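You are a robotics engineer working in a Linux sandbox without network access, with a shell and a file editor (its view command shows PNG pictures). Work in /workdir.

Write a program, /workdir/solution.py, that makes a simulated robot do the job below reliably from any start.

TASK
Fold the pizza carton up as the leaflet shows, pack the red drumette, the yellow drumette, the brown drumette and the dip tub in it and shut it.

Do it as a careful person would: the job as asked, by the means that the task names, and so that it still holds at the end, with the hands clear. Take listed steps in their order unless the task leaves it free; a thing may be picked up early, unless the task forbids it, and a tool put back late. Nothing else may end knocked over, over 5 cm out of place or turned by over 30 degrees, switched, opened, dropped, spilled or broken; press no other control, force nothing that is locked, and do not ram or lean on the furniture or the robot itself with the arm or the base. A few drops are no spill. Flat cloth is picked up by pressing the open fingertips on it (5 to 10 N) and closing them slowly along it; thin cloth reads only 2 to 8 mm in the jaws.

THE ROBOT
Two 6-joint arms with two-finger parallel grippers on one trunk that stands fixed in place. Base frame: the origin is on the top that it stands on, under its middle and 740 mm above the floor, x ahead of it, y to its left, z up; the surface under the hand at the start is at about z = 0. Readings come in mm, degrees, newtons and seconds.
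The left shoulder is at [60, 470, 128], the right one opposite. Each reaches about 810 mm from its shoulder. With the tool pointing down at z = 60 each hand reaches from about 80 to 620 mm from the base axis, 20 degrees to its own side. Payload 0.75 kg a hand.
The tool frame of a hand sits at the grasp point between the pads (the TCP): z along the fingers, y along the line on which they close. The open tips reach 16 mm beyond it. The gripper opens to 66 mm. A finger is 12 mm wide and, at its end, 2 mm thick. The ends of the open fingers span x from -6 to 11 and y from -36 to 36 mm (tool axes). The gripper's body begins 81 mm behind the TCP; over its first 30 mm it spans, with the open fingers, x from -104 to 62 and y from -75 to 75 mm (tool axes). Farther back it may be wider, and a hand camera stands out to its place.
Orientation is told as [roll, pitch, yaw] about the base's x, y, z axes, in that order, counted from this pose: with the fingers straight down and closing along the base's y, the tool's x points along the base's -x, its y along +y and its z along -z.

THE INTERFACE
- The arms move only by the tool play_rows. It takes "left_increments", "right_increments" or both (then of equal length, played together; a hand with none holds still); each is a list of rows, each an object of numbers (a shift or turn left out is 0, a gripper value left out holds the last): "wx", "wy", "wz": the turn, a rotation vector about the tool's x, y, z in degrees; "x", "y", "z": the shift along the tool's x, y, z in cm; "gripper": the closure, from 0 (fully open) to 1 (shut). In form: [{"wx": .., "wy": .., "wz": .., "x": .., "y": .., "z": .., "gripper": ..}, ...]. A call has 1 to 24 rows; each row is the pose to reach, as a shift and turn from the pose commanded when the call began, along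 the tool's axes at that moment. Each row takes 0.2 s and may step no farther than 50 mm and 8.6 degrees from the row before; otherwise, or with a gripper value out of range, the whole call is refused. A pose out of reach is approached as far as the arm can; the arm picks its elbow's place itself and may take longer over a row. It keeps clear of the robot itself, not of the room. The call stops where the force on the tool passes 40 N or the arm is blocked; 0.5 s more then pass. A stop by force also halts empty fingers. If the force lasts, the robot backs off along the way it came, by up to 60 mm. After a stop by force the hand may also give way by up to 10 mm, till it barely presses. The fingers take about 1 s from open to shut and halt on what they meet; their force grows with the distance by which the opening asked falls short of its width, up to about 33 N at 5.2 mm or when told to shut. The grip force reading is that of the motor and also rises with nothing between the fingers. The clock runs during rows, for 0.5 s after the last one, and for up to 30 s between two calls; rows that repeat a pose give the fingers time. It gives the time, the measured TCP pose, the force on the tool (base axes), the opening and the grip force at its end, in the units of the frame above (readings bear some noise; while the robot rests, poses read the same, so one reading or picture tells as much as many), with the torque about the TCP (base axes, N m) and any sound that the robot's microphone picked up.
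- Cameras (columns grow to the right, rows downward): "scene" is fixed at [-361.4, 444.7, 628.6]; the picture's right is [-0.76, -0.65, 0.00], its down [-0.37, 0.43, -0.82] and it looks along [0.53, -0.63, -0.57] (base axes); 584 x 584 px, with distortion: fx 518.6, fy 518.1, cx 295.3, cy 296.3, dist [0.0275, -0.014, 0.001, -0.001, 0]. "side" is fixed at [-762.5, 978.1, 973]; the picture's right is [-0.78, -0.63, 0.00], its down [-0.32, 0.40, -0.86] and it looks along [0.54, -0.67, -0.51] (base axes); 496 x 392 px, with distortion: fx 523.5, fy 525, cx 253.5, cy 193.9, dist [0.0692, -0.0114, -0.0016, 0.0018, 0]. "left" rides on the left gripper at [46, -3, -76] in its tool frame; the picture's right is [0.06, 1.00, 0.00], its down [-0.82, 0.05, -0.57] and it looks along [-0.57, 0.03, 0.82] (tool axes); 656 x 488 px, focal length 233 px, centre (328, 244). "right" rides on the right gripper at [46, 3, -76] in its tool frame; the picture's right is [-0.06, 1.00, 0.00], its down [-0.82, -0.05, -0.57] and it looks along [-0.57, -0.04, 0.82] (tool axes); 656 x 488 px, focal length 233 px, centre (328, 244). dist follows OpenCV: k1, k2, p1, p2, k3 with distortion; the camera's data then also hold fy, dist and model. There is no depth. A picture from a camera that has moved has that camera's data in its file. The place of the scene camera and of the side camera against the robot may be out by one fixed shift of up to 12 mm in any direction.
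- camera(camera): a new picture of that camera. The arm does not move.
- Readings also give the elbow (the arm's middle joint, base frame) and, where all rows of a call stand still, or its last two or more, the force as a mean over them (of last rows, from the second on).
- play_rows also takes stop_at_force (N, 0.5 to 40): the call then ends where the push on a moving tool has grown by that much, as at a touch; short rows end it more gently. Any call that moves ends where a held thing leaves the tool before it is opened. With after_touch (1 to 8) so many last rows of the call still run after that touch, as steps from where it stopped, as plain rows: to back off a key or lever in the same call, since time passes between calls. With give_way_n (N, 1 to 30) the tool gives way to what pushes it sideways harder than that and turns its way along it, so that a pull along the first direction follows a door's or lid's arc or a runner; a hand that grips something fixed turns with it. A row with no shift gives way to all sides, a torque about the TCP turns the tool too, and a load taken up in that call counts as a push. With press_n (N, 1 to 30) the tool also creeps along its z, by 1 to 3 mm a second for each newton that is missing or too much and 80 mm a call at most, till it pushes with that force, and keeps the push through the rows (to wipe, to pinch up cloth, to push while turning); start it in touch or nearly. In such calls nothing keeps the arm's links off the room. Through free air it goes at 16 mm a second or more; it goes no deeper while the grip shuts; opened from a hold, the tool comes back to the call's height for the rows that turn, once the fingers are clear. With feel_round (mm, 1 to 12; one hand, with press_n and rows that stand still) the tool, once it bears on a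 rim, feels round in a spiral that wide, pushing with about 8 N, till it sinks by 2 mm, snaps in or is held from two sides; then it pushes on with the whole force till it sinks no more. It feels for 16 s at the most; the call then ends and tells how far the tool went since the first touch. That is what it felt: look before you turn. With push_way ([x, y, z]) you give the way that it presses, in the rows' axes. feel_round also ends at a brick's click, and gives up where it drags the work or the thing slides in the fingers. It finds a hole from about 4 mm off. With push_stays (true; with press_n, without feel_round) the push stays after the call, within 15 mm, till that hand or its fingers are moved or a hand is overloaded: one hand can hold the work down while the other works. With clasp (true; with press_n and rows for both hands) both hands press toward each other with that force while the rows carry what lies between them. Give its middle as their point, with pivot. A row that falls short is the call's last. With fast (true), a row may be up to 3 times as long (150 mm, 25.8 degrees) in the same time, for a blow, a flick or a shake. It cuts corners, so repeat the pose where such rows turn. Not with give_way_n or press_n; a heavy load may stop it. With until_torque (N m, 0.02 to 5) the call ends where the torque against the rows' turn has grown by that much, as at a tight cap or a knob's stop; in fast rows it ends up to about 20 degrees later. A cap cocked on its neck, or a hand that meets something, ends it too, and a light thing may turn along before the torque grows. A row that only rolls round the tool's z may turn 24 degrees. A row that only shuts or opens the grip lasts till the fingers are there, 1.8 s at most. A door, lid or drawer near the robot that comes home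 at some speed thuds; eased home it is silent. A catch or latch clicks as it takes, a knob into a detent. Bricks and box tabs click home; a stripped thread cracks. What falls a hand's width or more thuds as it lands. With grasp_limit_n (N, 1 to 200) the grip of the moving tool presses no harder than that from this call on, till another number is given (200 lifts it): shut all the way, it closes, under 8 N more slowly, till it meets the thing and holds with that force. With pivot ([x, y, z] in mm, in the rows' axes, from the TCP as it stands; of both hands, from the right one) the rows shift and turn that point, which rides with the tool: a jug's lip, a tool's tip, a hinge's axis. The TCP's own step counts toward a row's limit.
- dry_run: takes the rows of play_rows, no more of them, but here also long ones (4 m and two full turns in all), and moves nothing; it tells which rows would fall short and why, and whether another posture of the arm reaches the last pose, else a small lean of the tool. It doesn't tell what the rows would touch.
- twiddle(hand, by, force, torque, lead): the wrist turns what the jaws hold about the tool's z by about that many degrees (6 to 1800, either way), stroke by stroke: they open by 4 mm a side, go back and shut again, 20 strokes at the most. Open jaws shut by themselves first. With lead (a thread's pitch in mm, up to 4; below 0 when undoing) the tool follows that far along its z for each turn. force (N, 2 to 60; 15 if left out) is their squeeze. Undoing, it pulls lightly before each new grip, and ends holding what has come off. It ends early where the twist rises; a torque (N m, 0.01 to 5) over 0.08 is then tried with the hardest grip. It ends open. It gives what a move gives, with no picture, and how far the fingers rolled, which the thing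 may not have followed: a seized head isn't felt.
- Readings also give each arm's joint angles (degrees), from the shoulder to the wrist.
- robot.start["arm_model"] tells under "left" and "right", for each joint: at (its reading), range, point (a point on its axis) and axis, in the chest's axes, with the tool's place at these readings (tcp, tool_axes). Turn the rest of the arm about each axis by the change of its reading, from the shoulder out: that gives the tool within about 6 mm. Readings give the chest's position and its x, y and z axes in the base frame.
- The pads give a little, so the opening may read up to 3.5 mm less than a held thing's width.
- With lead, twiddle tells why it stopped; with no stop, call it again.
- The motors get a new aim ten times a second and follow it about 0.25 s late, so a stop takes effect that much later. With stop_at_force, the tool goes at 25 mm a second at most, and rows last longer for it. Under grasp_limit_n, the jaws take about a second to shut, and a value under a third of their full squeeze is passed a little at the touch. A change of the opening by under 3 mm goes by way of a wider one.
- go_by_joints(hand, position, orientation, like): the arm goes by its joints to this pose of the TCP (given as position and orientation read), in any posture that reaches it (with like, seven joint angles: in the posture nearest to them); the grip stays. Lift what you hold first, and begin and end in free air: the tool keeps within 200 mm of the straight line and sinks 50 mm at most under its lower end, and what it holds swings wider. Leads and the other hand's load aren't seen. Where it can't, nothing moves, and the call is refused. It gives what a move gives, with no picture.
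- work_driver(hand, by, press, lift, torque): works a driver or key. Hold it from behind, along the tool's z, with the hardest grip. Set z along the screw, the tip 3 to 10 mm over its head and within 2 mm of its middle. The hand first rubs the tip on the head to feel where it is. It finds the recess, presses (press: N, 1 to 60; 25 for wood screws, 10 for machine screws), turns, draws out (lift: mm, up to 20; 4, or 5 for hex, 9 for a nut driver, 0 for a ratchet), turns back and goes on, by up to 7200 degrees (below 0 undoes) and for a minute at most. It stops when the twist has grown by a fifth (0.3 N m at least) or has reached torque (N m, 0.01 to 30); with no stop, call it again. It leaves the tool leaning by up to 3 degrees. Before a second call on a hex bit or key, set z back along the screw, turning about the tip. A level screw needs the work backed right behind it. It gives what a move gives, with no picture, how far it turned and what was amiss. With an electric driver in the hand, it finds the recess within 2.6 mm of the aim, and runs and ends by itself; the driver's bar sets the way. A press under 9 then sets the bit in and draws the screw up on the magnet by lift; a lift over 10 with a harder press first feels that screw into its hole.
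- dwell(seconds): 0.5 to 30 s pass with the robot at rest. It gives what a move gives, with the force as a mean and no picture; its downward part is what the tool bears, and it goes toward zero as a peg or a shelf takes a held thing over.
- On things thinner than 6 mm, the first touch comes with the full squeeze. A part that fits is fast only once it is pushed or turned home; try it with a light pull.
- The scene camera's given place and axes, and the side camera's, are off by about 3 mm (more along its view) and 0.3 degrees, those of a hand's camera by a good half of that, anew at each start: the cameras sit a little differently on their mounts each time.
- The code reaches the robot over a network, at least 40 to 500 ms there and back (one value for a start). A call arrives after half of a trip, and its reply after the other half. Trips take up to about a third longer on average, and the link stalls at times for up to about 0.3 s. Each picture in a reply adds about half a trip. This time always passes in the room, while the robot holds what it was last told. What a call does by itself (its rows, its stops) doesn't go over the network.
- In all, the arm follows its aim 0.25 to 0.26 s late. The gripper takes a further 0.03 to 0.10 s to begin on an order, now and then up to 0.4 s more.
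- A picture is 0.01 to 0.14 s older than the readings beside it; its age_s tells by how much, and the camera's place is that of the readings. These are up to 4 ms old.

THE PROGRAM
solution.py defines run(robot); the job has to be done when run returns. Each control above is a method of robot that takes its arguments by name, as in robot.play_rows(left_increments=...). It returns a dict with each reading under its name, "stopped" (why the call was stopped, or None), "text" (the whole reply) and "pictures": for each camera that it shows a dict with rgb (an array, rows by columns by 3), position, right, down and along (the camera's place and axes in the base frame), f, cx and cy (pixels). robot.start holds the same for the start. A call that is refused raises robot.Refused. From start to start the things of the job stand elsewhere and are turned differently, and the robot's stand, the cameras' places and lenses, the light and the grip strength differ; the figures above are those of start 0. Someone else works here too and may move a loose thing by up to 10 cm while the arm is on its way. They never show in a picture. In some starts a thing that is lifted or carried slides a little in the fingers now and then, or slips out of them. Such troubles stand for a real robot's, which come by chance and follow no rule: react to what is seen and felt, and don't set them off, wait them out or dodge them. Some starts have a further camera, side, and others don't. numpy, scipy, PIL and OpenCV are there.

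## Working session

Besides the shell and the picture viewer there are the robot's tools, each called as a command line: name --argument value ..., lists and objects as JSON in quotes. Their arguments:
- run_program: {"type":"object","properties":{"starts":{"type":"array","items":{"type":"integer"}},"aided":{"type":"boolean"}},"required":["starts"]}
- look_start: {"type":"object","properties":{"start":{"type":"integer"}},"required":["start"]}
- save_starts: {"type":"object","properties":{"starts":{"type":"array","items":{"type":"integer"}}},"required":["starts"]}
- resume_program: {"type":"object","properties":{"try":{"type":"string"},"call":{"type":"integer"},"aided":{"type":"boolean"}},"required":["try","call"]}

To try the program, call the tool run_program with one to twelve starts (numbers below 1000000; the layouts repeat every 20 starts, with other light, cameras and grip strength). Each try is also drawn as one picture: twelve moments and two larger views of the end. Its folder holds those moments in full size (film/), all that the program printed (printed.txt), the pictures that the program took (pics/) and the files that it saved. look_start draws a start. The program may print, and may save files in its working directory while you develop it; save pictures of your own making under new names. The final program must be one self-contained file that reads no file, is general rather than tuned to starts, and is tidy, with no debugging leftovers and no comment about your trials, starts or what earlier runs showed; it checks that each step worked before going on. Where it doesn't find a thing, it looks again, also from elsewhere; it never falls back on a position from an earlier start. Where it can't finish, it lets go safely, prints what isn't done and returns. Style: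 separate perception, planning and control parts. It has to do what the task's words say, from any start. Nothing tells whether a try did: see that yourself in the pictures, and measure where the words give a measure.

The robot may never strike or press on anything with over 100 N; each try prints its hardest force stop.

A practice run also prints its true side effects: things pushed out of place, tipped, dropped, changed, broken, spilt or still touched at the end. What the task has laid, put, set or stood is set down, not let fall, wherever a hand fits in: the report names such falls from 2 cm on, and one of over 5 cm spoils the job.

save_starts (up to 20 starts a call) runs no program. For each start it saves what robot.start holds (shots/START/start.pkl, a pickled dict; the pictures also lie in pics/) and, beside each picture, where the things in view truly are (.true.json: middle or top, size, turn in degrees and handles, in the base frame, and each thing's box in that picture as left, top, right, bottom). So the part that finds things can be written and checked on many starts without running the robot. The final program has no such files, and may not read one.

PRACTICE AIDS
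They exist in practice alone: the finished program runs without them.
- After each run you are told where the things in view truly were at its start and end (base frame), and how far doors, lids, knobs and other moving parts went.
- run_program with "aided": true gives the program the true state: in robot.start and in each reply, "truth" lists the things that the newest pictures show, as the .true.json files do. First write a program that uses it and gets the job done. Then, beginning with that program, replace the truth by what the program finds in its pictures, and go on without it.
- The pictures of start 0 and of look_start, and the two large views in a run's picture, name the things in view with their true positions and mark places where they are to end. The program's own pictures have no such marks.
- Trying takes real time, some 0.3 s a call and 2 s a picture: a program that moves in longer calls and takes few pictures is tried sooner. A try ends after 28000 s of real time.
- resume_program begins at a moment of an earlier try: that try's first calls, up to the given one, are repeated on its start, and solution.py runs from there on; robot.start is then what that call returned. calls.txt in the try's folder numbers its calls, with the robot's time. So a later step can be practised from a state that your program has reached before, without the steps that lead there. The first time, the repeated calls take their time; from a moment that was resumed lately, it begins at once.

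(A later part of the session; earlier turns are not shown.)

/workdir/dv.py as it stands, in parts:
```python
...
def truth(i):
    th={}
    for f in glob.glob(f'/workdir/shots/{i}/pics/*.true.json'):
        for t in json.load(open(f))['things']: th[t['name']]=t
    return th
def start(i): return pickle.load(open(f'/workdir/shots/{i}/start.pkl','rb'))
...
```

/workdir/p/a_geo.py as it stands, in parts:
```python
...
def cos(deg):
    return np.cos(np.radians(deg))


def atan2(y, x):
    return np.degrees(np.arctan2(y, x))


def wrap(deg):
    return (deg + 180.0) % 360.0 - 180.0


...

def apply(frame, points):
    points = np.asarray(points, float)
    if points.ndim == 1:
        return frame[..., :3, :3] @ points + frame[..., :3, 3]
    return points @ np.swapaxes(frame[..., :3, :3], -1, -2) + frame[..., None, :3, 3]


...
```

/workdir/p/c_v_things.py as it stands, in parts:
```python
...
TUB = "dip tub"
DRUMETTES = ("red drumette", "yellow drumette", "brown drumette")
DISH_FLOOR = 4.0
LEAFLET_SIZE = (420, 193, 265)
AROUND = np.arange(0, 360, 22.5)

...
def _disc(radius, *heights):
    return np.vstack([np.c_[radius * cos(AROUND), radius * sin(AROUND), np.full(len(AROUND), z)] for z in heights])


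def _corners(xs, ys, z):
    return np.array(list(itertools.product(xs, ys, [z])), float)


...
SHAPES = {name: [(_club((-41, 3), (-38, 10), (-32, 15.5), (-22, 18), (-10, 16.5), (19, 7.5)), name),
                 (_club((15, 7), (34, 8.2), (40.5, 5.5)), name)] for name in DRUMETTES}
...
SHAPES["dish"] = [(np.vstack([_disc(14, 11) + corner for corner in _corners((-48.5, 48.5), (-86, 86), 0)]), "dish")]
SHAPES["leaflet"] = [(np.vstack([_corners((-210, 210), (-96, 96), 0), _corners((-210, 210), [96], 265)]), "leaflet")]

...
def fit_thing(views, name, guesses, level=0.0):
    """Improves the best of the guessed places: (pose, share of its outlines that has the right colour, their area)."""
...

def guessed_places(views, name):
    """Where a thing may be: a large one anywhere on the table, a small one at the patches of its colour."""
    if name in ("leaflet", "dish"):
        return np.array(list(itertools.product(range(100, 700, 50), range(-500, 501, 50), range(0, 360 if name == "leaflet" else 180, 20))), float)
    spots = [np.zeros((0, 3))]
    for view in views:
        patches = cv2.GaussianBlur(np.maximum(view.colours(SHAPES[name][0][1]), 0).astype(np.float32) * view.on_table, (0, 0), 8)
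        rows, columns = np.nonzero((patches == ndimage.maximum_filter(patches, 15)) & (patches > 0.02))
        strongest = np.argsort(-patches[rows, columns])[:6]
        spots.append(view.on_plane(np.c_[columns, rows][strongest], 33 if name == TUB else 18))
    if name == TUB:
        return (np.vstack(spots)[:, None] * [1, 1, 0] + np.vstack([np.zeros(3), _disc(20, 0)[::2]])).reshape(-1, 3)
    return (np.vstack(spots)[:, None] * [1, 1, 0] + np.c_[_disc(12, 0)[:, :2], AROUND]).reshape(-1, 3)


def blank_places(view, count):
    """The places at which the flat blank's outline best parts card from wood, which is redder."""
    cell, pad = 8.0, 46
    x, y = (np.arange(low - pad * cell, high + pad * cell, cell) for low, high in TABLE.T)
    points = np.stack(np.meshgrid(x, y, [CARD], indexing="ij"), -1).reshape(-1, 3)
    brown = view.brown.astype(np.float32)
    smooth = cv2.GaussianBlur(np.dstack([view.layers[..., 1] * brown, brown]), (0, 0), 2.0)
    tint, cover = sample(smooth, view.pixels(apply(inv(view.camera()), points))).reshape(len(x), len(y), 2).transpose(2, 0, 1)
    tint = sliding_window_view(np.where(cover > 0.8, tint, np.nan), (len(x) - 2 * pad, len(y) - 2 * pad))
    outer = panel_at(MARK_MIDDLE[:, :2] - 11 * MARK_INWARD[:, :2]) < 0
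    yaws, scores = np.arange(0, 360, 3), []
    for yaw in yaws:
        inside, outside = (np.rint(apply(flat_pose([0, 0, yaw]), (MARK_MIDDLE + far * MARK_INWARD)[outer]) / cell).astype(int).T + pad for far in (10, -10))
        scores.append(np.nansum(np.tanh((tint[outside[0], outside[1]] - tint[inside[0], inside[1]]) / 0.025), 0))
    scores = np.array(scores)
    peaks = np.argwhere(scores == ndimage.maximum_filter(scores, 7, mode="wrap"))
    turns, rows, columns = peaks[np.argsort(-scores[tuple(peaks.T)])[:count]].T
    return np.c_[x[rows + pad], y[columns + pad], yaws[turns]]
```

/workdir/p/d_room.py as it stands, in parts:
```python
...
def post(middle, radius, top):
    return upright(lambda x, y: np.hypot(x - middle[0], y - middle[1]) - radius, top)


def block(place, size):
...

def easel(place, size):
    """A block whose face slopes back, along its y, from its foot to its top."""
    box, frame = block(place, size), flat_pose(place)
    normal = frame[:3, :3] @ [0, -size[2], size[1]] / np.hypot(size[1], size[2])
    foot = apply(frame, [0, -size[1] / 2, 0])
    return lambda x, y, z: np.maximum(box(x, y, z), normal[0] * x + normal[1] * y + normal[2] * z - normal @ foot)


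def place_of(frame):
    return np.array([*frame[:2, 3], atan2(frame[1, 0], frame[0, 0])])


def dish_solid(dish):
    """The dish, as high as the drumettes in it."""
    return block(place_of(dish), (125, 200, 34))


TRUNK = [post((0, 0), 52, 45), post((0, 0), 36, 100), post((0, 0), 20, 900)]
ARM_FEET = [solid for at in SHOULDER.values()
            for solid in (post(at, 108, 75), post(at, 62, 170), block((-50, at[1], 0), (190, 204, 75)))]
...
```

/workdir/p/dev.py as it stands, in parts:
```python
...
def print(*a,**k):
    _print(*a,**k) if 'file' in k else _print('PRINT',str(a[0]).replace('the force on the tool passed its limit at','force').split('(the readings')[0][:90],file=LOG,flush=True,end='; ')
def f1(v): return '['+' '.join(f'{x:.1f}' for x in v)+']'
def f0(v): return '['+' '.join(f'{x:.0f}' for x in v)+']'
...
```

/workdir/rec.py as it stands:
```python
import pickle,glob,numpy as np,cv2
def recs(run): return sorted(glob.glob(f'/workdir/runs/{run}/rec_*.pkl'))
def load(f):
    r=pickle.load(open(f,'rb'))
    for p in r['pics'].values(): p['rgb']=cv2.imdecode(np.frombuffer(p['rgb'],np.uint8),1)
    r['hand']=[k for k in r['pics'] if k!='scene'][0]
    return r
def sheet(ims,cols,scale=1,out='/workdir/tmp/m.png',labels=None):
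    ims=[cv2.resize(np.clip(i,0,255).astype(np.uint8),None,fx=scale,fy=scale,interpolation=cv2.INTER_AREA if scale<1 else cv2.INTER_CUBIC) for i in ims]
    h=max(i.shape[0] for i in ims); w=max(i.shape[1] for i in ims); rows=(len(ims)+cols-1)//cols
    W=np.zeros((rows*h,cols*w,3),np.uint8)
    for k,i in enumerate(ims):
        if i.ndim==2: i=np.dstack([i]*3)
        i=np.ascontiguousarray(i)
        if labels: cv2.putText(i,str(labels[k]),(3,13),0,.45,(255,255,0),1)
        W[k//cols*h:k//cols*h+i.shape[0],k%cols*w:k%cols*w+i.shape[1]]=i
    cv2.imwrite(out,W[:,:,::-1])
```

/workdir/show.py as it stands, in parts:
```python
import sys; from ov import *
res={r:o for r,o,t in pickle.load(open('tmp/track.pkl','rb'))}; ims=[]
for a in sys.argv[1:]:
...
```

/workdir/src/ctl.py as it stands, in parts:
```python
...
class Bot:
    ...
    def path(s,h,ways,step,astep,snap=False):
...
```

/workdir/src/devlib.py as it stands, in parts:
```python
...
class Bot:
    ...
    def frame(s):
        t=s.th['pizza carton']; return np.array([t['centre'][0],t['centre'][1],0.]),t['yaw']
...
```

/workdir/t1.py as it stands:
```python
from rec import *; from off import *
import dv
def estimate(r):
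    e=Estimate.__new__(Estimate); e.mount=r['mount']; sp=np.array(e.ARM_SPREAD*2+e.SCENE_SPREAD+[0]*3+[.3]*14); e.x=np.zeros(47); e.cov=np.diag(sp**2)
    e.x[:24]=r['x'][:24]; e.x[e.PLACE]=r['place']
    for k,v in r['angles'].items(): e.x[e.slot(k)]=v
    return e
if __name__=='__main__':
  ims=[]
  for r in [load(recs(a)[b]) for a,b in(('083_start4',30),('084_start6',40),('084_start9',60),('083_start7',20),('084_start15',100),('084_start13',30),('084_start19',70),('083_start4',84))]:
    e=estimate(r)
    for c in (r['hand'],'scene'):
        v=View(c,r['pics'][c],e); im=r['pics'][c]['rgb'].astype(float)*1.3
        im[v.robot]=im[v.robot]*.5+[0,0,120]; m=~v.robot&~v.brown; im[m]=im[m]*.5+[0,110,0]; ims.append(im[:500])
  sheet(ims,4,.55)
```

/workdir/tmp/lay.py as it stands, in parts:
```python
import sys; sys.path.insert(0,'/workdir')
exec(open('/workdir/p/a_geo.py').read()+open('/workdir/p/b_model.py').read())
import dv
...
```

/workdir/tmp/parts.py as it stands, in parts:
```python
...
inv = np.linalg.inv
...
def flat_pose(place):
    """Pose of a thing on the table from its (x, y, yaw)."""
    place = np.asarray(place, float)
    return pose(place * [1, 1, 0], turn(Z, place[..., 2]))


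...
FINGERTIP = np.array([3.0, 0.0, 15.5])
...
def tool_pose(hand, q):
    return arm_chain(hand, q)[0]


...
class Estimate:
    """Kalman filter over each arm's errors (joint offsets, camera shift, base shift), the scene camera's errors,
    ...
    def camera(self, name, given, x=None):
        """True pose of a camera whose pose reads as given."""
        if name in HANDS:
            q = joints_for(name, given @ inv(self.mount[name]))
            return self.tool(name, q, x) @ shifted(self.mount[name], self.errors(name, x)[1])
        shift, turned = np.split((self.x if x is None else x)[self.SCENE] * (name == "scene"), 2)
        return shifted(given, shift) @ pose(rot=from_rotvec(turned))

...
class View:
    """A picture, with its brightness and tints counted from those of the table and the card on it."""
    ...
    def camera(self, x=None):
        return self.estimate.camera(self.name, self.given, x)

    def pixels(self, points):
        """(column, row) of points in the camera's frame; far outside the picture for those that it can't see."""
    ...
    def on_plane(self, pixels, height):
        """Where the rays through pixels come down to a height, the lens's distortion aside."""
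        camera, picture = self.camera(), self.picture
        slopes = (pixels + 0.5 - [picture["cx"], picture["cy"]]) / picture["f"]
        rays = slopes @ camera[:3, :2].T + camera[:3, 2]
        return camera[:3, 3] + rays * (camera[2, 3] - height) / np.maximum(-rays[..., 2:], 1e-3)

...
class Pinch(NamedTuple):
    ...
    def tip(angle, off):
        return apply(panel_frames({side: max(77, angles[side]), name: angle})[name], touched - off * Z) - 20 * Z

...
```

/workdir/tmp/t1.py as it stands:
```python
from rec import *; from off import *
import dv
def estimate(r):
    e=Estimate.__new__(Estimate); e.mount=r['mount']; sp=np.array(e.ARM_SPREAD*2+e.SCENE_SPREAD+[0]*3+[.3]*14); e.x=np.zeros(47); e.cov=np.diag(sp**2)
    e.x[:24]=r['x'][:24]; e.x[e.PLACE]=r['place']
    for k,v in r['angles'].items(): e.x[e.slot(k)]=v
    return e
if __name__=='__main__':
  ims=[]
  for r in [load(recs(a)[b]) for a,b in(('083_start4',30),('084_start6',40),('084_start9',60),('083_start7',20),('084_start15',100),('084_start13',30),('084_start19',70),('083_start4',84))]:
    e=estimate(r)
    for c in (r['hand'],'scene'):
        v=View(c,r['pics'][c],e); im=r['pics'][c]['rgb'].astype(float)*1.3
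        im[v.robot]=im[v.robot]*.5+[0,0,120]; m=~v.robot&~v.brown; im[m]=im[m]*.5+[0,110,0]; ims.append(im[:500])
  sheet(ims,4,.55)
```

View /workdir/tmp/m.png

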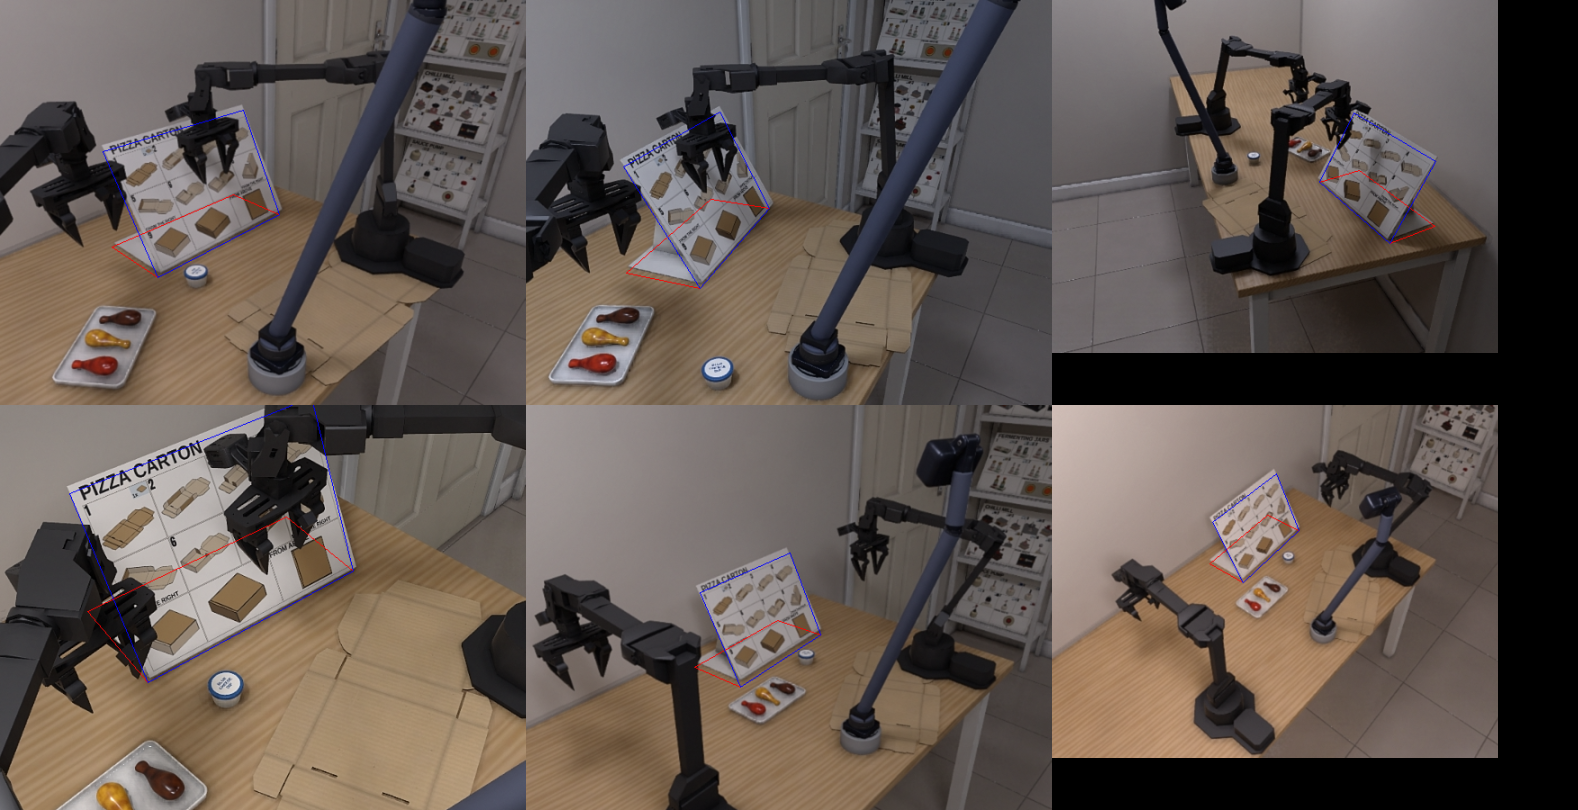

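```bash
cd /workdir; python3 - <<'E'
import re
f='p/c_v_things.py'; s=open(f).read()
s=s.replace('''LEAFLET_SIZE = (420, 193, 265)
''','''LEAFLET_SIZE, LEAFLET_RIDGE = (420, 193, 265), 55.0
''')
s=s.replace('''SHAPES["leaflet"] = [(np.vstack([_corners((-210, 210), (-96, 96), 0), _corners((-210, 210), [96], 265)]), "leaflet")]''',
'''SHAPES["leaflet"] = [(_corners((-210, 210), (-96, 96), 5), "leaflet"),
                     (np.vstack([_corners((-210, 210), [-96], 0), _corners((-210, 210), [LEAFLET_RIDGE], 265)]), "leaflet")]''')
a=s.index('def guessed_places'); b=s.index('def blank_places')
s=s[:a]+'''def colour_spots(views, colour, height):
    """Where the strongest patches of a colour lie over the table."""
    spots = [np.zeros((0, 3))]
    for view in views:
        patches = cv2.GaussianBlur(np.maximum(view.colours(colour), 0) * view.on_table, (0, 0), 8)
        rows, columns = np.nonzero((patches == ndimage.maximum_filter(patches, 15)) & (patches > 0.02))
        strongest = np.argsort(-patches[rows, columns])[:6]
        spots.append(view.on_plane(np.c_[columns, rows][strongest], height))
    return np.vstack(spots) * [1, 1, 0]


def places_around(spots, radius):
    """Places in a ring round each spot, turned in all ways."""
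    return (spots[:, None] * [1, 1, 0] + np.c_[_disc(radius, 0)[:, :2], AROUND]).reshape(-1, 3)


def leaflet_places():
    """Places all over the table at which the leaflet shows its face to the robot."""
    places = np.array(list(itertools.product(range(100, 700, 50), range(-500, 501, 50), range(0, 360, 15))), float)
    return places[cos(places[:, 2] + 90 - atan2(places[:, 1], places[:, 0])) > 0.2]


'''+s[b:]
open(f,'w').write(s)
f='p/d_room.py'; s=open(f).read()
a=s.index('def easel'); b=s.index('def place_of')
s=s[:a]+'''def leaflet_solid(leaflet):
    """A block whose face slopes back, along its y, from its foot to its ridge."""
    box, (_, depth, height) = block(place_of(leaflet), LEAFLET_SIZE), LEAFLET_SIZE
    normal = leaflet[:3, :3] @ [0, -height, depth / 2 + LEAFLET_RIDGE] / np.hypot(depth / 2 + LEAFLET_RIDGE, height)
    foot = apply(leaflet, [0, -depth / 2, 0])
    return lambda x, y, z: np.maximum(box(x, y, z), normal[0] * x + normal[1] * y + normal[2] * z - normal @ foot)


'''+s[s.index('def dish_solid'):]
s=s.replace('''    return block(place_of(dish), (125, 200, 34))


''','''    return block(place_of(dish), (125, 200, 34))


SOLIDS = {"leaflet": leaflet_solid, "dish": dish_solid, TUB: lambda tub: post(tub[:2, 3], 27, 34)}
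''')
open(f,'w').write(s)
f='p/a_geo.py'; s=open(f).read()
s=s.replace('''def apply(frame''','''def place_of(frame):
    return np.array([*frame[:2, 3], atan2(frame[1, 0], frame[0, 0])])


def apply(frame''')
open(f,'w').write(s)
E
cat > t7.py <<'E'
from rec import *; from off import *
import dv,time,sys
from multiprocessing import Pool
def one(i):
    s=dv.start(i); th=dv.truth(i); e=Estimate(s); vs={c:View(c,p,e) for c,p in s['pictures'].items()}; o=f'{i:2}'; t0=time.time()
    V=[v for c,v in vs.items() if c!='side' or SIDE]; got={}
    for n in ('leaflet',TUB,*DRUMETTES,'dish'):
        t0=time.time(); t=th.get('oblong dish' if n=='dish' else n)
        g=leaflet_places() if n=='leaflet' else places_around(np.array([got[k][:3,3] for k in DRUMETTES]),20) if n=='dish' else places_around(colour_spots(V,SHAPES[n][0][1],33 if n==TUB else 18),14)
        if not len(g): o+=f' {n[:3]} none'; continue
        F,sh,ar=fit_thing(V,n,g,4 if n in DRUMETTES else 0); got[n]=F
        if not t: o+=f' {n[:3]} at{f0(place_of(F))}'; continue
        d=place_of(F)-[*t['centre'][:2],t['yaw']]; d[2]=wrap(2*d[2])/2 if n=='dish' else 0 if n==TUB else wrap(d[2]); o+=f" {n[:3]}{f0(d)}{sh:.2f}/{ar/100:.0f}"+(f' {time.time()-t0:.0f}s' if n=='leaflet' else '')
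    return o
if __name__=='__main__':
    SIDE=int(sys.argv[1])
    with Pool(2) as p: print('\n'.join(p.map(one,range(20),1)))
E
OMP_NUM_THREADS=1 python3 t7.py 0
cat > t8.py <<'E'
from t1 import *
import sys,time
CAL=pickle.load(open('tmp/calib.pkl','rb'))
RUNS=['083_start4','083_start7','084_start6','084_start9','084_start13','084_start15','084_start19']
for run in RUNS:
    lastx=None; o=run+':'
    for f in recs(run):
        if f in CAL: lastx=CAL[f]
        w=pickle.load(open(f,'rb'))['what']
        if w=='check': continue
        r=load(f); e=estimate(r); e.x[:30]=lastx[:30]; t=r['things']['oblong dish' if w=='dish' else w]; T=np.array([*t['centre'][:2],t['yaw']])
        vs=[View(c,p,e) for c,p in r['pics'].items()]
        o+=f" | {r['n']}{w[:3]}"
        for V in (vs[:1],vs):
            g=places_around(T[None]+[9,-7,0],14)
            if w!='dish': g=np.vstack([g,places_around(colour_spots(V,SHAPES[w][0][1],33 if w==TUB else 18),14)])
            F,sh,ar=fit_thing(V,w,g,4 if w in DRUMETTES else 0); d=place_of(F)-T; d[2]=wrap(2*d[2])/2 if w=='dish' else 0 if w==TUB else wrap(d[2]); o+=f" {f0(d)}{sh:.2f}/{ar/100:.0f}"
    print(o)
E
OMP_NUM_THREADS=1 python3 t8.py
```

```text
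 0 lea[4 2 -0]0.73/82 1s dip[5 8 0]0.61/88 red[1 14 -3]0.77/32 yel[6 16 1]0.65/34 bro[6 14 2]0.74/29 dis[8 13 -1]0.91/382
 1 lea[1 -1 -1]0.74/82 1s dip[0 -12 0]0.91/9 red[-15 -3 -4]0.65/29 yel[1 -3 -16]0.54/38 bro[2 -10 -10]0.58/37 dis[-12 0 6]0.87/388
 2 lea[-6 -3 -0]0.72/85 1s dip[-6 4 0]0.79/73 red[-12 8 1]0.65/19 yel[-1 2 0]0.50/19 bro[-5 5 6]0.68/23 dis[-8 11 4]0.87/278
 3 lea[-12 -11 -4]0.71/56 1s dip[-14 -3 0]0.65/43 red[-17 -5 4]0.70/6 yel[7 5 -4]0.58/44 bro[8 -7 -2]0.48/36 dis[6 3 -4]0.90/378
 4 lea[5 -2 -1]0.75/107 1s dip[-4 13 0]0.80/43 red[7 1 -0]0.83/11 yel[9 -0 -0]0.81/10 bro[8 1 1]0.83/9 dis[9 0 0]0.94/127
 5 lea[-2 6 2]0.76/61 1s dip[-7 15 0]0.77/65 red[-3 9 4]0.78/50 yel[-5 12 -5]0.78/50 bro[-0 9 -0]0.76/36 dis[-1 9 1]0.93/489
 6 lea[13 9 3]0.81/72 2s dip[-0 8 0]0.84/36 red[-4 5 7]0.71/7 yel[-6 4 -4]0.67/6 bro[-2 4 2]0.57/47 dis[-2 4 0]0.95/261
 7 lea[1 3 -0]0.73/68 1s dip[-8 10 0]0.77/62 red[-7 -5 0]0.50/2 yel[3 11 2]0.47/28 bro[1 8 -2]0.62/31 dis[2 12 -3]0.88/307
 8 lea[3 4 4]0.78/55 1s dip[-335 -42 0]1.00/0 red[5 -9 2]0.82/12 yel[-13 -8 -5]0.41/11 bro[-25 -19 -169]0.58/9 dis[5 -8 0]0.80/176
 9 lea[56 -21 7]0.77/36 1s dip[0 -28 0]0.81/53 red[12 -11 4]0.79/9 yel[-4 -40 -137]0.41/16 bro[-4 -18 18]0.55/27 dis[5 -9 4]0.87/213
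10 lea[13 1 1]0.73/49 1s dip[-1 -13 0]0.61/48 red[-14 1 28]0.51/52 yel[24 6 -132]0.43/41 bro[-9 -9 4]0.59/50 dis[-4 -7 7]0.85/551
11 lea[6 -12 2]0.77/61 1s dip[-7 -10 0]0.67/76 red[-1 -10 -2]0.74/55 yel[-3 -10 -8]0.71/37 bro[0 -14 -3]0.66/31 dis[-0 -11 -2]0.92/443
12 lea[3 -3 -1]0.79/52 1s dip[-288 348 0]0.82/3 red[1 -22 0]0.67/27 yel[4 -17 13]0.41/32 bro[9 -20 1]0.41/42 dis[5 -20 3]0.87/391
13 lea[12 4 8]0.85/82 1s dip[-1 7 0]0.91/9 red[-15 -13 8]0.55/33 yel[-15 -12 1]0.55/35 bro[-13 -12 7]0.67/30 dis[-15 -15 2]0.86/397
14 lea[2 7 1]0.77/22 1s dip[-3 2 0]0.80/15 red[14 -17 2]0.65/3 yel[4 28 -51]0.10/2 bro[-7 -4 -12]0.81/17 dis at[293 17 1]
15 lea[2 2 0]0.75/97 2s dip[10 -16 0]0.64/71 red[7 -7 7]0.54/44 yel[-20 -10 78]0.51/51 bro[-3 10 -7]0.85/9 dis[-4 -1 -3]0.84/433
16 lea[6 5 0]0.69/84 1s dip[-8 11 0]0.88/57 red[-1 9 2]0.81/11 yel[-2 8 -1]0.73/11 bro[-2 9 0]0.81/10 dis[-2 9 0]0.94/137
17 lea[-5 -4 1]0.67/79 1s dip[-4 9 0]0.72/70 red[8 3 -5]0.72/38 yel[7 5 0]0.63/36 bro[3 6 0]0.56/53 dis[5 7 -1]0.87/527
18 lea[3 6 -1]0.81/139 1s dip[24 10 0]0.43/24 red[11 10 -2]0.50/18 yel[6 -3 -0]0.64/22 bro[9 -5 -0]0.75/27 dis[6 -6 -2]0.87/300
19 lea[11 7 0]0.72/88 1s dip[-15 -1 0]0.52/35 red[-12 0 6]0.81/8 yel[-11 3 -9]0.71/7 bro[-11 -1 6]0.77/6 dis[-9 -1 -0]0.92/80
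083_start4: | 23dip [2 -2 0]0.96/60 [2 -2 0]0.95/70 | 30dip [4 -2 0]0.95/62 [3 -2 0]0.93/75 | 498red [-0 -1 -0]0.89/59 [-0 -1 -0]0.88/60 | 508red [-2 0 -0]0.91/63 [-2 -0 -0]0.90/70 | 511yel [1 -0 -0]0.78/53 [1 -0 -0]0.78/63 | 520yel [2 1 -0]0.79/49 [2 1 -0]0.78/57 | 529yel [-1 -2 0]0.79/55 [-1 -2 0]0.79/62 | 533bro [-1 -2 1]0.87/50 [-1 -2 1]0.86/55 | 543bro [-2 -0 1]0.82/47 [-2 0 1]0.82/52 | 547dip [1 -2 0]0.94/57 [1 -2 0]0.94/58 | 557dip [-0 -0 0]0.91/58 [0 -0 0]0.92/63
083_start7: | 24dip [-3 -3 0]0.93/70 [-2 -3 0]0.93/70 | 32dip [-3 -3 0]0.95/72 [-3 -3 0]0.94/73 | 39dip [-6 -5 0]0.97/76 [-6 -5 0]0.95/80
084_start6: | 23dip [-25 -39 0]0.90/47 [-92 -594 0]1.00/0 | 28dip [0 -0 0]0.96/61 [-0 -0 0]0.94/66 | 31dip [-1 -1 0]0.95/92 [-0 -1 0]0.94/95 | 39dip [0 1 0]0.96/62 [1 1 0]0.96/62 | 42dis [1 0 -1]0.96/448 [1 0 -1]0.96/513 | 406dip [-3 -0 0]0.95/62 [-3 -0 0]0.95/62 | 409dip [-4 -0 0]0.96/90 [-4 -0 0]0.95/91 | 417dip [-4 -0 0]0.95/60 [-4 -0 0]0.95/60 | 611dis [0 -1 -1]0.97/441 [0 -1 -1]0.97/441 | 618dis [-1 1 -1]0.96/475 [-0 2 -0]0.96/540 | 629red [2 -1 0]0.82/54 [2 -2 0]0.80/61 | 632red [1 -2 0]0.81/80 [2 -1 0]0.79/86 | 642red [-1 -0 0]0.93/57 [-1 -0 0]0.89/61 | 645yel [1 1 0]0.81/44 [-0 1 -3]0.79/50 | 648yel [2 1 2]0.81/60 [2 1 2]0.80/64 | 658yel [1 0 -0]0.86/42 [2 0 -0]0.83/46 | 661bro [1 -0 -0]0.82/52 [1 -0 -0]0.80/58 | 664bro [1 -0 -0]0.85/76 [1 -0 -0]0.83/81 | 674bro [-1 0 -2]0.82/47 [-1 0 -2]0.80/50 | 677dip [-2 1 0]0.95/76 [-2 1 0]0.95/76 | 680dip [-2 -0 0]0.94/97 [-2 -0 0]0.94/97 | 690dip [2 2 0]0.92/76 [2 2 0]0.91/80
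084_start9: | 23dip [-2 2 0]0.96/62 [-2 2 0]0.95/71 | 26dip [-2 2 0]0.95/92 [-2 2 0]0.95/100 | 34dip [-4 7 0]0.93/64 [-4 7 0]0.93/64
084_start13: | 23dip [-2 -0 0]0.95/68 [-2 -0 0]0.94/77 | 26dip [-3 -0 0]0.94/102 [-3 -0 0]0.94/110 | 34dip [-3 3 0]0.94/68 [-2 4 0]0.92/76
084_start15: | 23dip [-0 -0 0]0.93/53 [-0 -0 0]0.91/60 | 26dip [-0 -0 0]0.93/85 [-0 -0 0]0.93/91 | 34dip [-1 1 0]0.95/51 [-1 1 0]0.93/56 | 37dis [-1 1 1]0.96/484 [-1 1 1]0.96/561 | 45dis [-2 2 0]0.96/479 [-2 2 0]0.96/500 | 48dis [-2 2 0]0.96/485 [-2 2 0]0.96/504 | 54dis [-2 2 -0]0.96/516 [-2 2 -0]0.97/521 | 398dip [-40 -5 0]0.95/59 [-39 -5 0]0.92/63 | 470dip [2 1 0]0.94/87 [2 1 0]0.92/93 | 473dip [2 1 0]0.93/95 [2 1 0]0.92/100 | 481dip [-0 1 0]0.94/92 [-0 1 0]0.94/92 | 841dis [0 -1 -0]0.97/489 [0 -1 -0]0.97/493 | 847dis [1 -1 -0]0.96/460 [0 -0 -0]0.93/540 | 850red [1 -1 1]0.89/51 [1 -0 1]0.87/59 | 853red [1 -0 2]0.90/77 [2 -0 1]0.89/84 | 863red [1 -1 2]0.83/56 [0 -1 2]0.84/63 | 866yel [-0 -0 1]0.80/42 [-0 -0 1]0.78/50 | 869yel [-0 -2 -0]0.81/59 [-0 -4 1]0.80/65 | 879yel [-1 2 0]0.88/43 [-1 1 -1]0.88/49 | 882bro [-0 -0 -2]0.89/41 [-0 -0 -2]0.80/50 | 885bro [1 -0 -0]0.87/48 [1 1 -2]0.80/55 | 895bro [3 -3 -2]0.62/38 [1 -3 -2]0.63/44 | 898dip [1 -1 0]0.93/57 [1 -1 0]0.93/57 | 901dip [1 -0 0]0.94/80 [1 -0 0]0.94/80 | 911dip [1 -1 0]0.93/59 [1 -1 0]0.92/67
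084_start19: | 23dip [2 -4 0]0.91/64 [2 -4 0]0.90/70 | 26dip [2 -3 0]0.92/95 [2 -3 0]0.91/98 | 34dip [6 -8 0]0.93/67 [6 -8 0]0.93/67
```

```bash
cd /workdir; ls -la tmp/track.pkl; python3 - <<'E'
from t1 import *
import collections
res=pickle.load(open('tmp/track.pkl','rb')); print([(r,len(o)) for r,o,t in res])
SH=lambda n:''.join(x[0] for x in n.split()).upper() if ' ' in n else n[:3]
D=collections.defaultdict(list); Q=[]
for run,out,t in res:
    for o in out:
        Q.append((o['sup'][0].sum()/max(o['sup'][1].sum(),1),o['sup'][1].sum()))
        for c in o['moved']:
            i=Estimate.CREASES.index(c); D[c.replace('left ','').replace('right ','')].append((o['sd'][33+i],o['sup'][1][i+1],o['sup'][0][i+1],o['err'][33+i]))
for c,v in D.items():
    v=np.array(v); print(c,len(v),'sd',f1(np.percentile(v[:,0],[50,90,100])),'count',f1(np.percentile(v[:,1],[0,10,50])),'ev',f1(np.percentile(v[:,2],[0,10,50])),'err',f1(np.percentile(abs(v[:,3]),[50,90,100])))
Q=np.array(Q); print('quality',np.round(np.percentile(Q[:,0],[0,1,5,25,50,90]),2),'count',f0(np.percentile(Q[:,1],[0,1,5,50])))
# slides
for run in ['083_start4','083_start7','084_start6','084_start9','084_start13','084_start15','084_start19']:
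    last=None; o=run
    for f in recs(run):
        r=pickle.load(open(f,'rb'))
        if r['exp'] and r['exp'][1:3]==(6,5):
            w=r['exp'][0]-last['place']; w[2]=wrap(w[2]); d=r['place']-r['exp'][0]; d[2]=wrap(d[2]); h=[k for k in r['pics'] if k!='scene'][0]; T=tool_pose(h,r['q'][h]); tip=apply(inv(flat_pose(r['place'])),apply(T,FINGERTIP))
            o+=f" | {r['n']}{h[0]} @{f0(tip[:2])} ln{np.degrees(np.arccos(-T[2,2])):.0f} {f0(w)} e{f0(d)}"
        last=r
    print(o)
E
```

```text
-rw-r--r-- 1 agent agent 8843864 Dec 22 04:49 tmp/track.pkl
[('083_start4', 95), ('084_start6', 126), ('084_start13', 57), ('084_start15', 159)]
side 56 sd [1.0 1.6 5.5] count [1.0 4.6 18.1] ev [1.2 8.5 30.0] err [1.1 2.6 4.8]
front ear 18 sd [0.9 1.5 1.5] count [0.0 0.0 7.3] ev [0.0 0.0 9.2] err [1.0 6.7 16.6]
front wall 8 sd [0.9 1.6 1.9] count [0.9 1.0 8.4] ev [0.2 1.3 8.9] err [0.6 5.0 7.5]
wall top 8 sd [2.0 3.2 3.6] count [0.0 0.0 1.5] ev [0.0 0.0 1.2] err [1.9 8.5 8.6]
inner wall 4 sd [1.1 1.3 1.4] count [7.0 7.0 12.1] ev [10.4 11.2 13.1] err [0.0 0.0 0.0]
back ear 6 sd [0.8 1.4 1.5] count [1.9 3.7 7.9] ev [2.7 4.7 14.4] err [1.2 2.3 2.5]
wing 30 sd [1.2 2.0 3.1] count [11.3 13.8 22.3] ev [18.0 25.1 34.8] err [1.4 3.8 9.3]
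flap 14 sd [1.6 8.7 8.8] count [0.0 1.9 25.4] ev [0.0 3.7 37.6] err [1.6 4.4 52.5]
back wall 9 sd [0.8 1.1 1.3] count [0.0 0.9 4.2] ev [-1.0 -0.6 7.2] err [0.9 5.7 12.1]
lid 6 sd [1.2 2.5 3.4] count [6.8 6.9 8.9] ev [6.0 6.1 8.9] err [3.8 20.6 28.2]
quality [-0.66 -0.56  1.37  1.56  1.67  1.79] count [30 43 61 118]
083_start4
083_start7
084_start6 | 63l @[-56 -133] ln1 [36 4 1] e[-14 6 -4]
084_start9 | 77r @[-6 -7] ln1 [94 132 -13] e[-4 -9 6]
084_start13 | 93r @[-11 -0] ln3 [39 111 -8] e[-0 -10 3]
084_start15 | 80r @[-35 22] ln26 [-16 342 6] e[4 -18 3] | 92l @[-6 2] ln3 [12 18 17] e[-8 -8 -17] | 107l @[-5 2] ln3 [8 8 17] e[-8 -8 -17] | 122l @[-18 7] ln3 [38 8 42] e[-21 -7 -39] | 166l @[-13 7] ln3 [14 1 41] e[-14 -2 -41] | 181l @[-13 7] ln2 [14 2 41] e[-14 -4 -41] | 196l @[-13 6] ln3 [14 4 41] e[-13 -4 -41] | 211l @[-13 4] ln3 [13 4 41] e[-13 -5 -41] | 226l @[-13 6] ln2 [13 5 41] e[-13 -6 -41] | 241l @[-3 -0] ln3 [-2 21 16] e[-2 -10 -15] | 288l @[2 1] ln3 [-11 3 31] e[0 -8 -30]
084_start19 | 47r @[35 9] ln2 [-36 -4 -50] e[34 2 50] | 57r @[24 5] ln2 [-34 -2 -50] e[20 3 50] | 67r @[7 4] ln2 [-20 -3 -55] e[7 9 55] | 77r @[5 0] ln2 [-7 -9 -55] e[2 7 54] | 87r @[9 -4] ln2 [-2 -7 -54] e[4 -0 53] | 97r @[-5 11] ln2 [-20 -45 -23] e[0 21 23] | 108r @[-4 -2] ln2 [-0 -21 -23] e[-6 10 23] | 118r @[-6 -5] ln2 [6 -10 -23] e[-7 8 22] | 127r @[-4 -3] ln2 [7 -8 -22] e[-7 7 22] | 138r @[-6 -3] ln2 [7 -7 -22] e[-6 6 22] | 150r @[-3 -5] ln2 [6 -6 -22] e[-6 6 22] | 159r @[-2 -5] ln2 [6 -6 -22] e[-6 5 22] | 170r @[-3 -4] ln2 [6 -5 -22] e[-6 5 22] | 180r @[0 -5] ln2 [6 -5 -22] e[-4 4 22] | 190r @[-1 -5] ln2 [4 -4 -22] e[-4 4 22] | 200r @[-3 -5] ln2 [4 -4 -22] e[-5 4 22] | 210r @[5 -6] ln2 [5 -4 -22] e[2 -0 21] | 219r @[3 -8] ln2 [-2 0 -21] e[0 0 21] | 230r @[1 -6] ln2 [-0 -0 -21] e[-2 2 20] | 240r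 @[1 -5] ln2 [2 -2 -20] e[-2 2 20] | 251r @[2 -7] ln2 [2 -2 -20] e[-2 1 20] | 262r @[4 -7] ln2 [2 -1 -20] e[-2 1 20] | 272r @[3 -8] ln2 [2 -1 -20] e[-1 -0 20] | 282r @[6 -8] ln2 [1 0 -20] e[0 -1 20] | 292r @[-2 -9] ln2 [0 1 -20] e[-4 2 20] | 302r @[-0 -7] ln2 [4 -2 -20] e[-4 2 19] | 313r @[-2 -8] ln2 [4 -2 -19] e[-4 2 19] | 324r @[-1 -7] ln2 [4 -2 -19] e[-5 4 19] | 333r @[1 -7] ln2 [5 -4 -19] e[-2 1 19] | 344r @[1 -7] ln2 [2 -1 -19] e[-3 2 19] | 355r @[-1 -6] ln2 [3 -2 -19] e[-3 2 19] | 364r @[2 -6] ln2 [3 -2 -19] e[-3 1 19] | 374r @[2 -7] ln2 [3 -1 -19] e[-3 2 18] | 389r @[2 -7] ln2 [3 -2 -18] e[-4 2 18] | 402r @[1 -6] ln2 [4 -2 -18] e[-3 2 18] | 412r @[1 -7] ln2 [3 -2 -18] e[-2 0 18] | 421r @[3 -9] ln2 [2 -0 -18] e[-2 0 18] | 430r @[1 -8] ln2 [2 -0 -18] e[-2 0 18] | 440r @[1 -7] ln2 [2 0 -18] e[-2 0 18] | 449r @[5 -7] ln2 [2 0 -18] e[-1 -2 18] | 461r @[4 -8] ln2 [1 2 -18] e[-0 -2 17] | 471r @[2 -5] ln2 [0 2 -17] e[-1 -1 17] | 481r @[3 -8] ln2 [1 1 -17] e[-1 -0 17] | 490r @[6 -7] ln2 [1 0 -17] e[2 -3 17]
```

```bash
cd /workdir; cat > tmp/lf.py <<'E'
import sys; sys.path.insert(0,'/workdir')
from rec import *; from off import *; import dv
ims=[]
for i in (9,13):
    s=dv.start(i); e=Estimate(s); t=dv.truth(i)['leaflet']; V=[View(c,p,e) for c,p in s['pictures'].items() if c!='side']
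    F,sh,ar=fit_thing(V,'leaflet',leaflet_places())
    for v in V:
        im=v.picture['rgb'].astype(float); m=v.colours('leaflet'); im[m>0]=im[m>0]*.6+[0,90,0]; im[m<0]=im[m<0]*.6+[60,0,0]; im=im.astype(np.uint8)
        for T,col in((F,(255,255,0)),(flat_pose([*t['centre'][:2],t['yaw']]),(0,0,255))):
            for part,_ in SHAPES['leaflet']:
                cv2.polylines(im,[cv2.convexHull(v.pixels(np.maximum(apply(inv(v.camera())@T,part),[-np.inf,-np.inf,16])).astype(np.int32))],True,col,2)
        ims.append(im[:488])
sheet(ims,3,.7)
E
python3 tmp/lf.py
```

```text
(no output)
```

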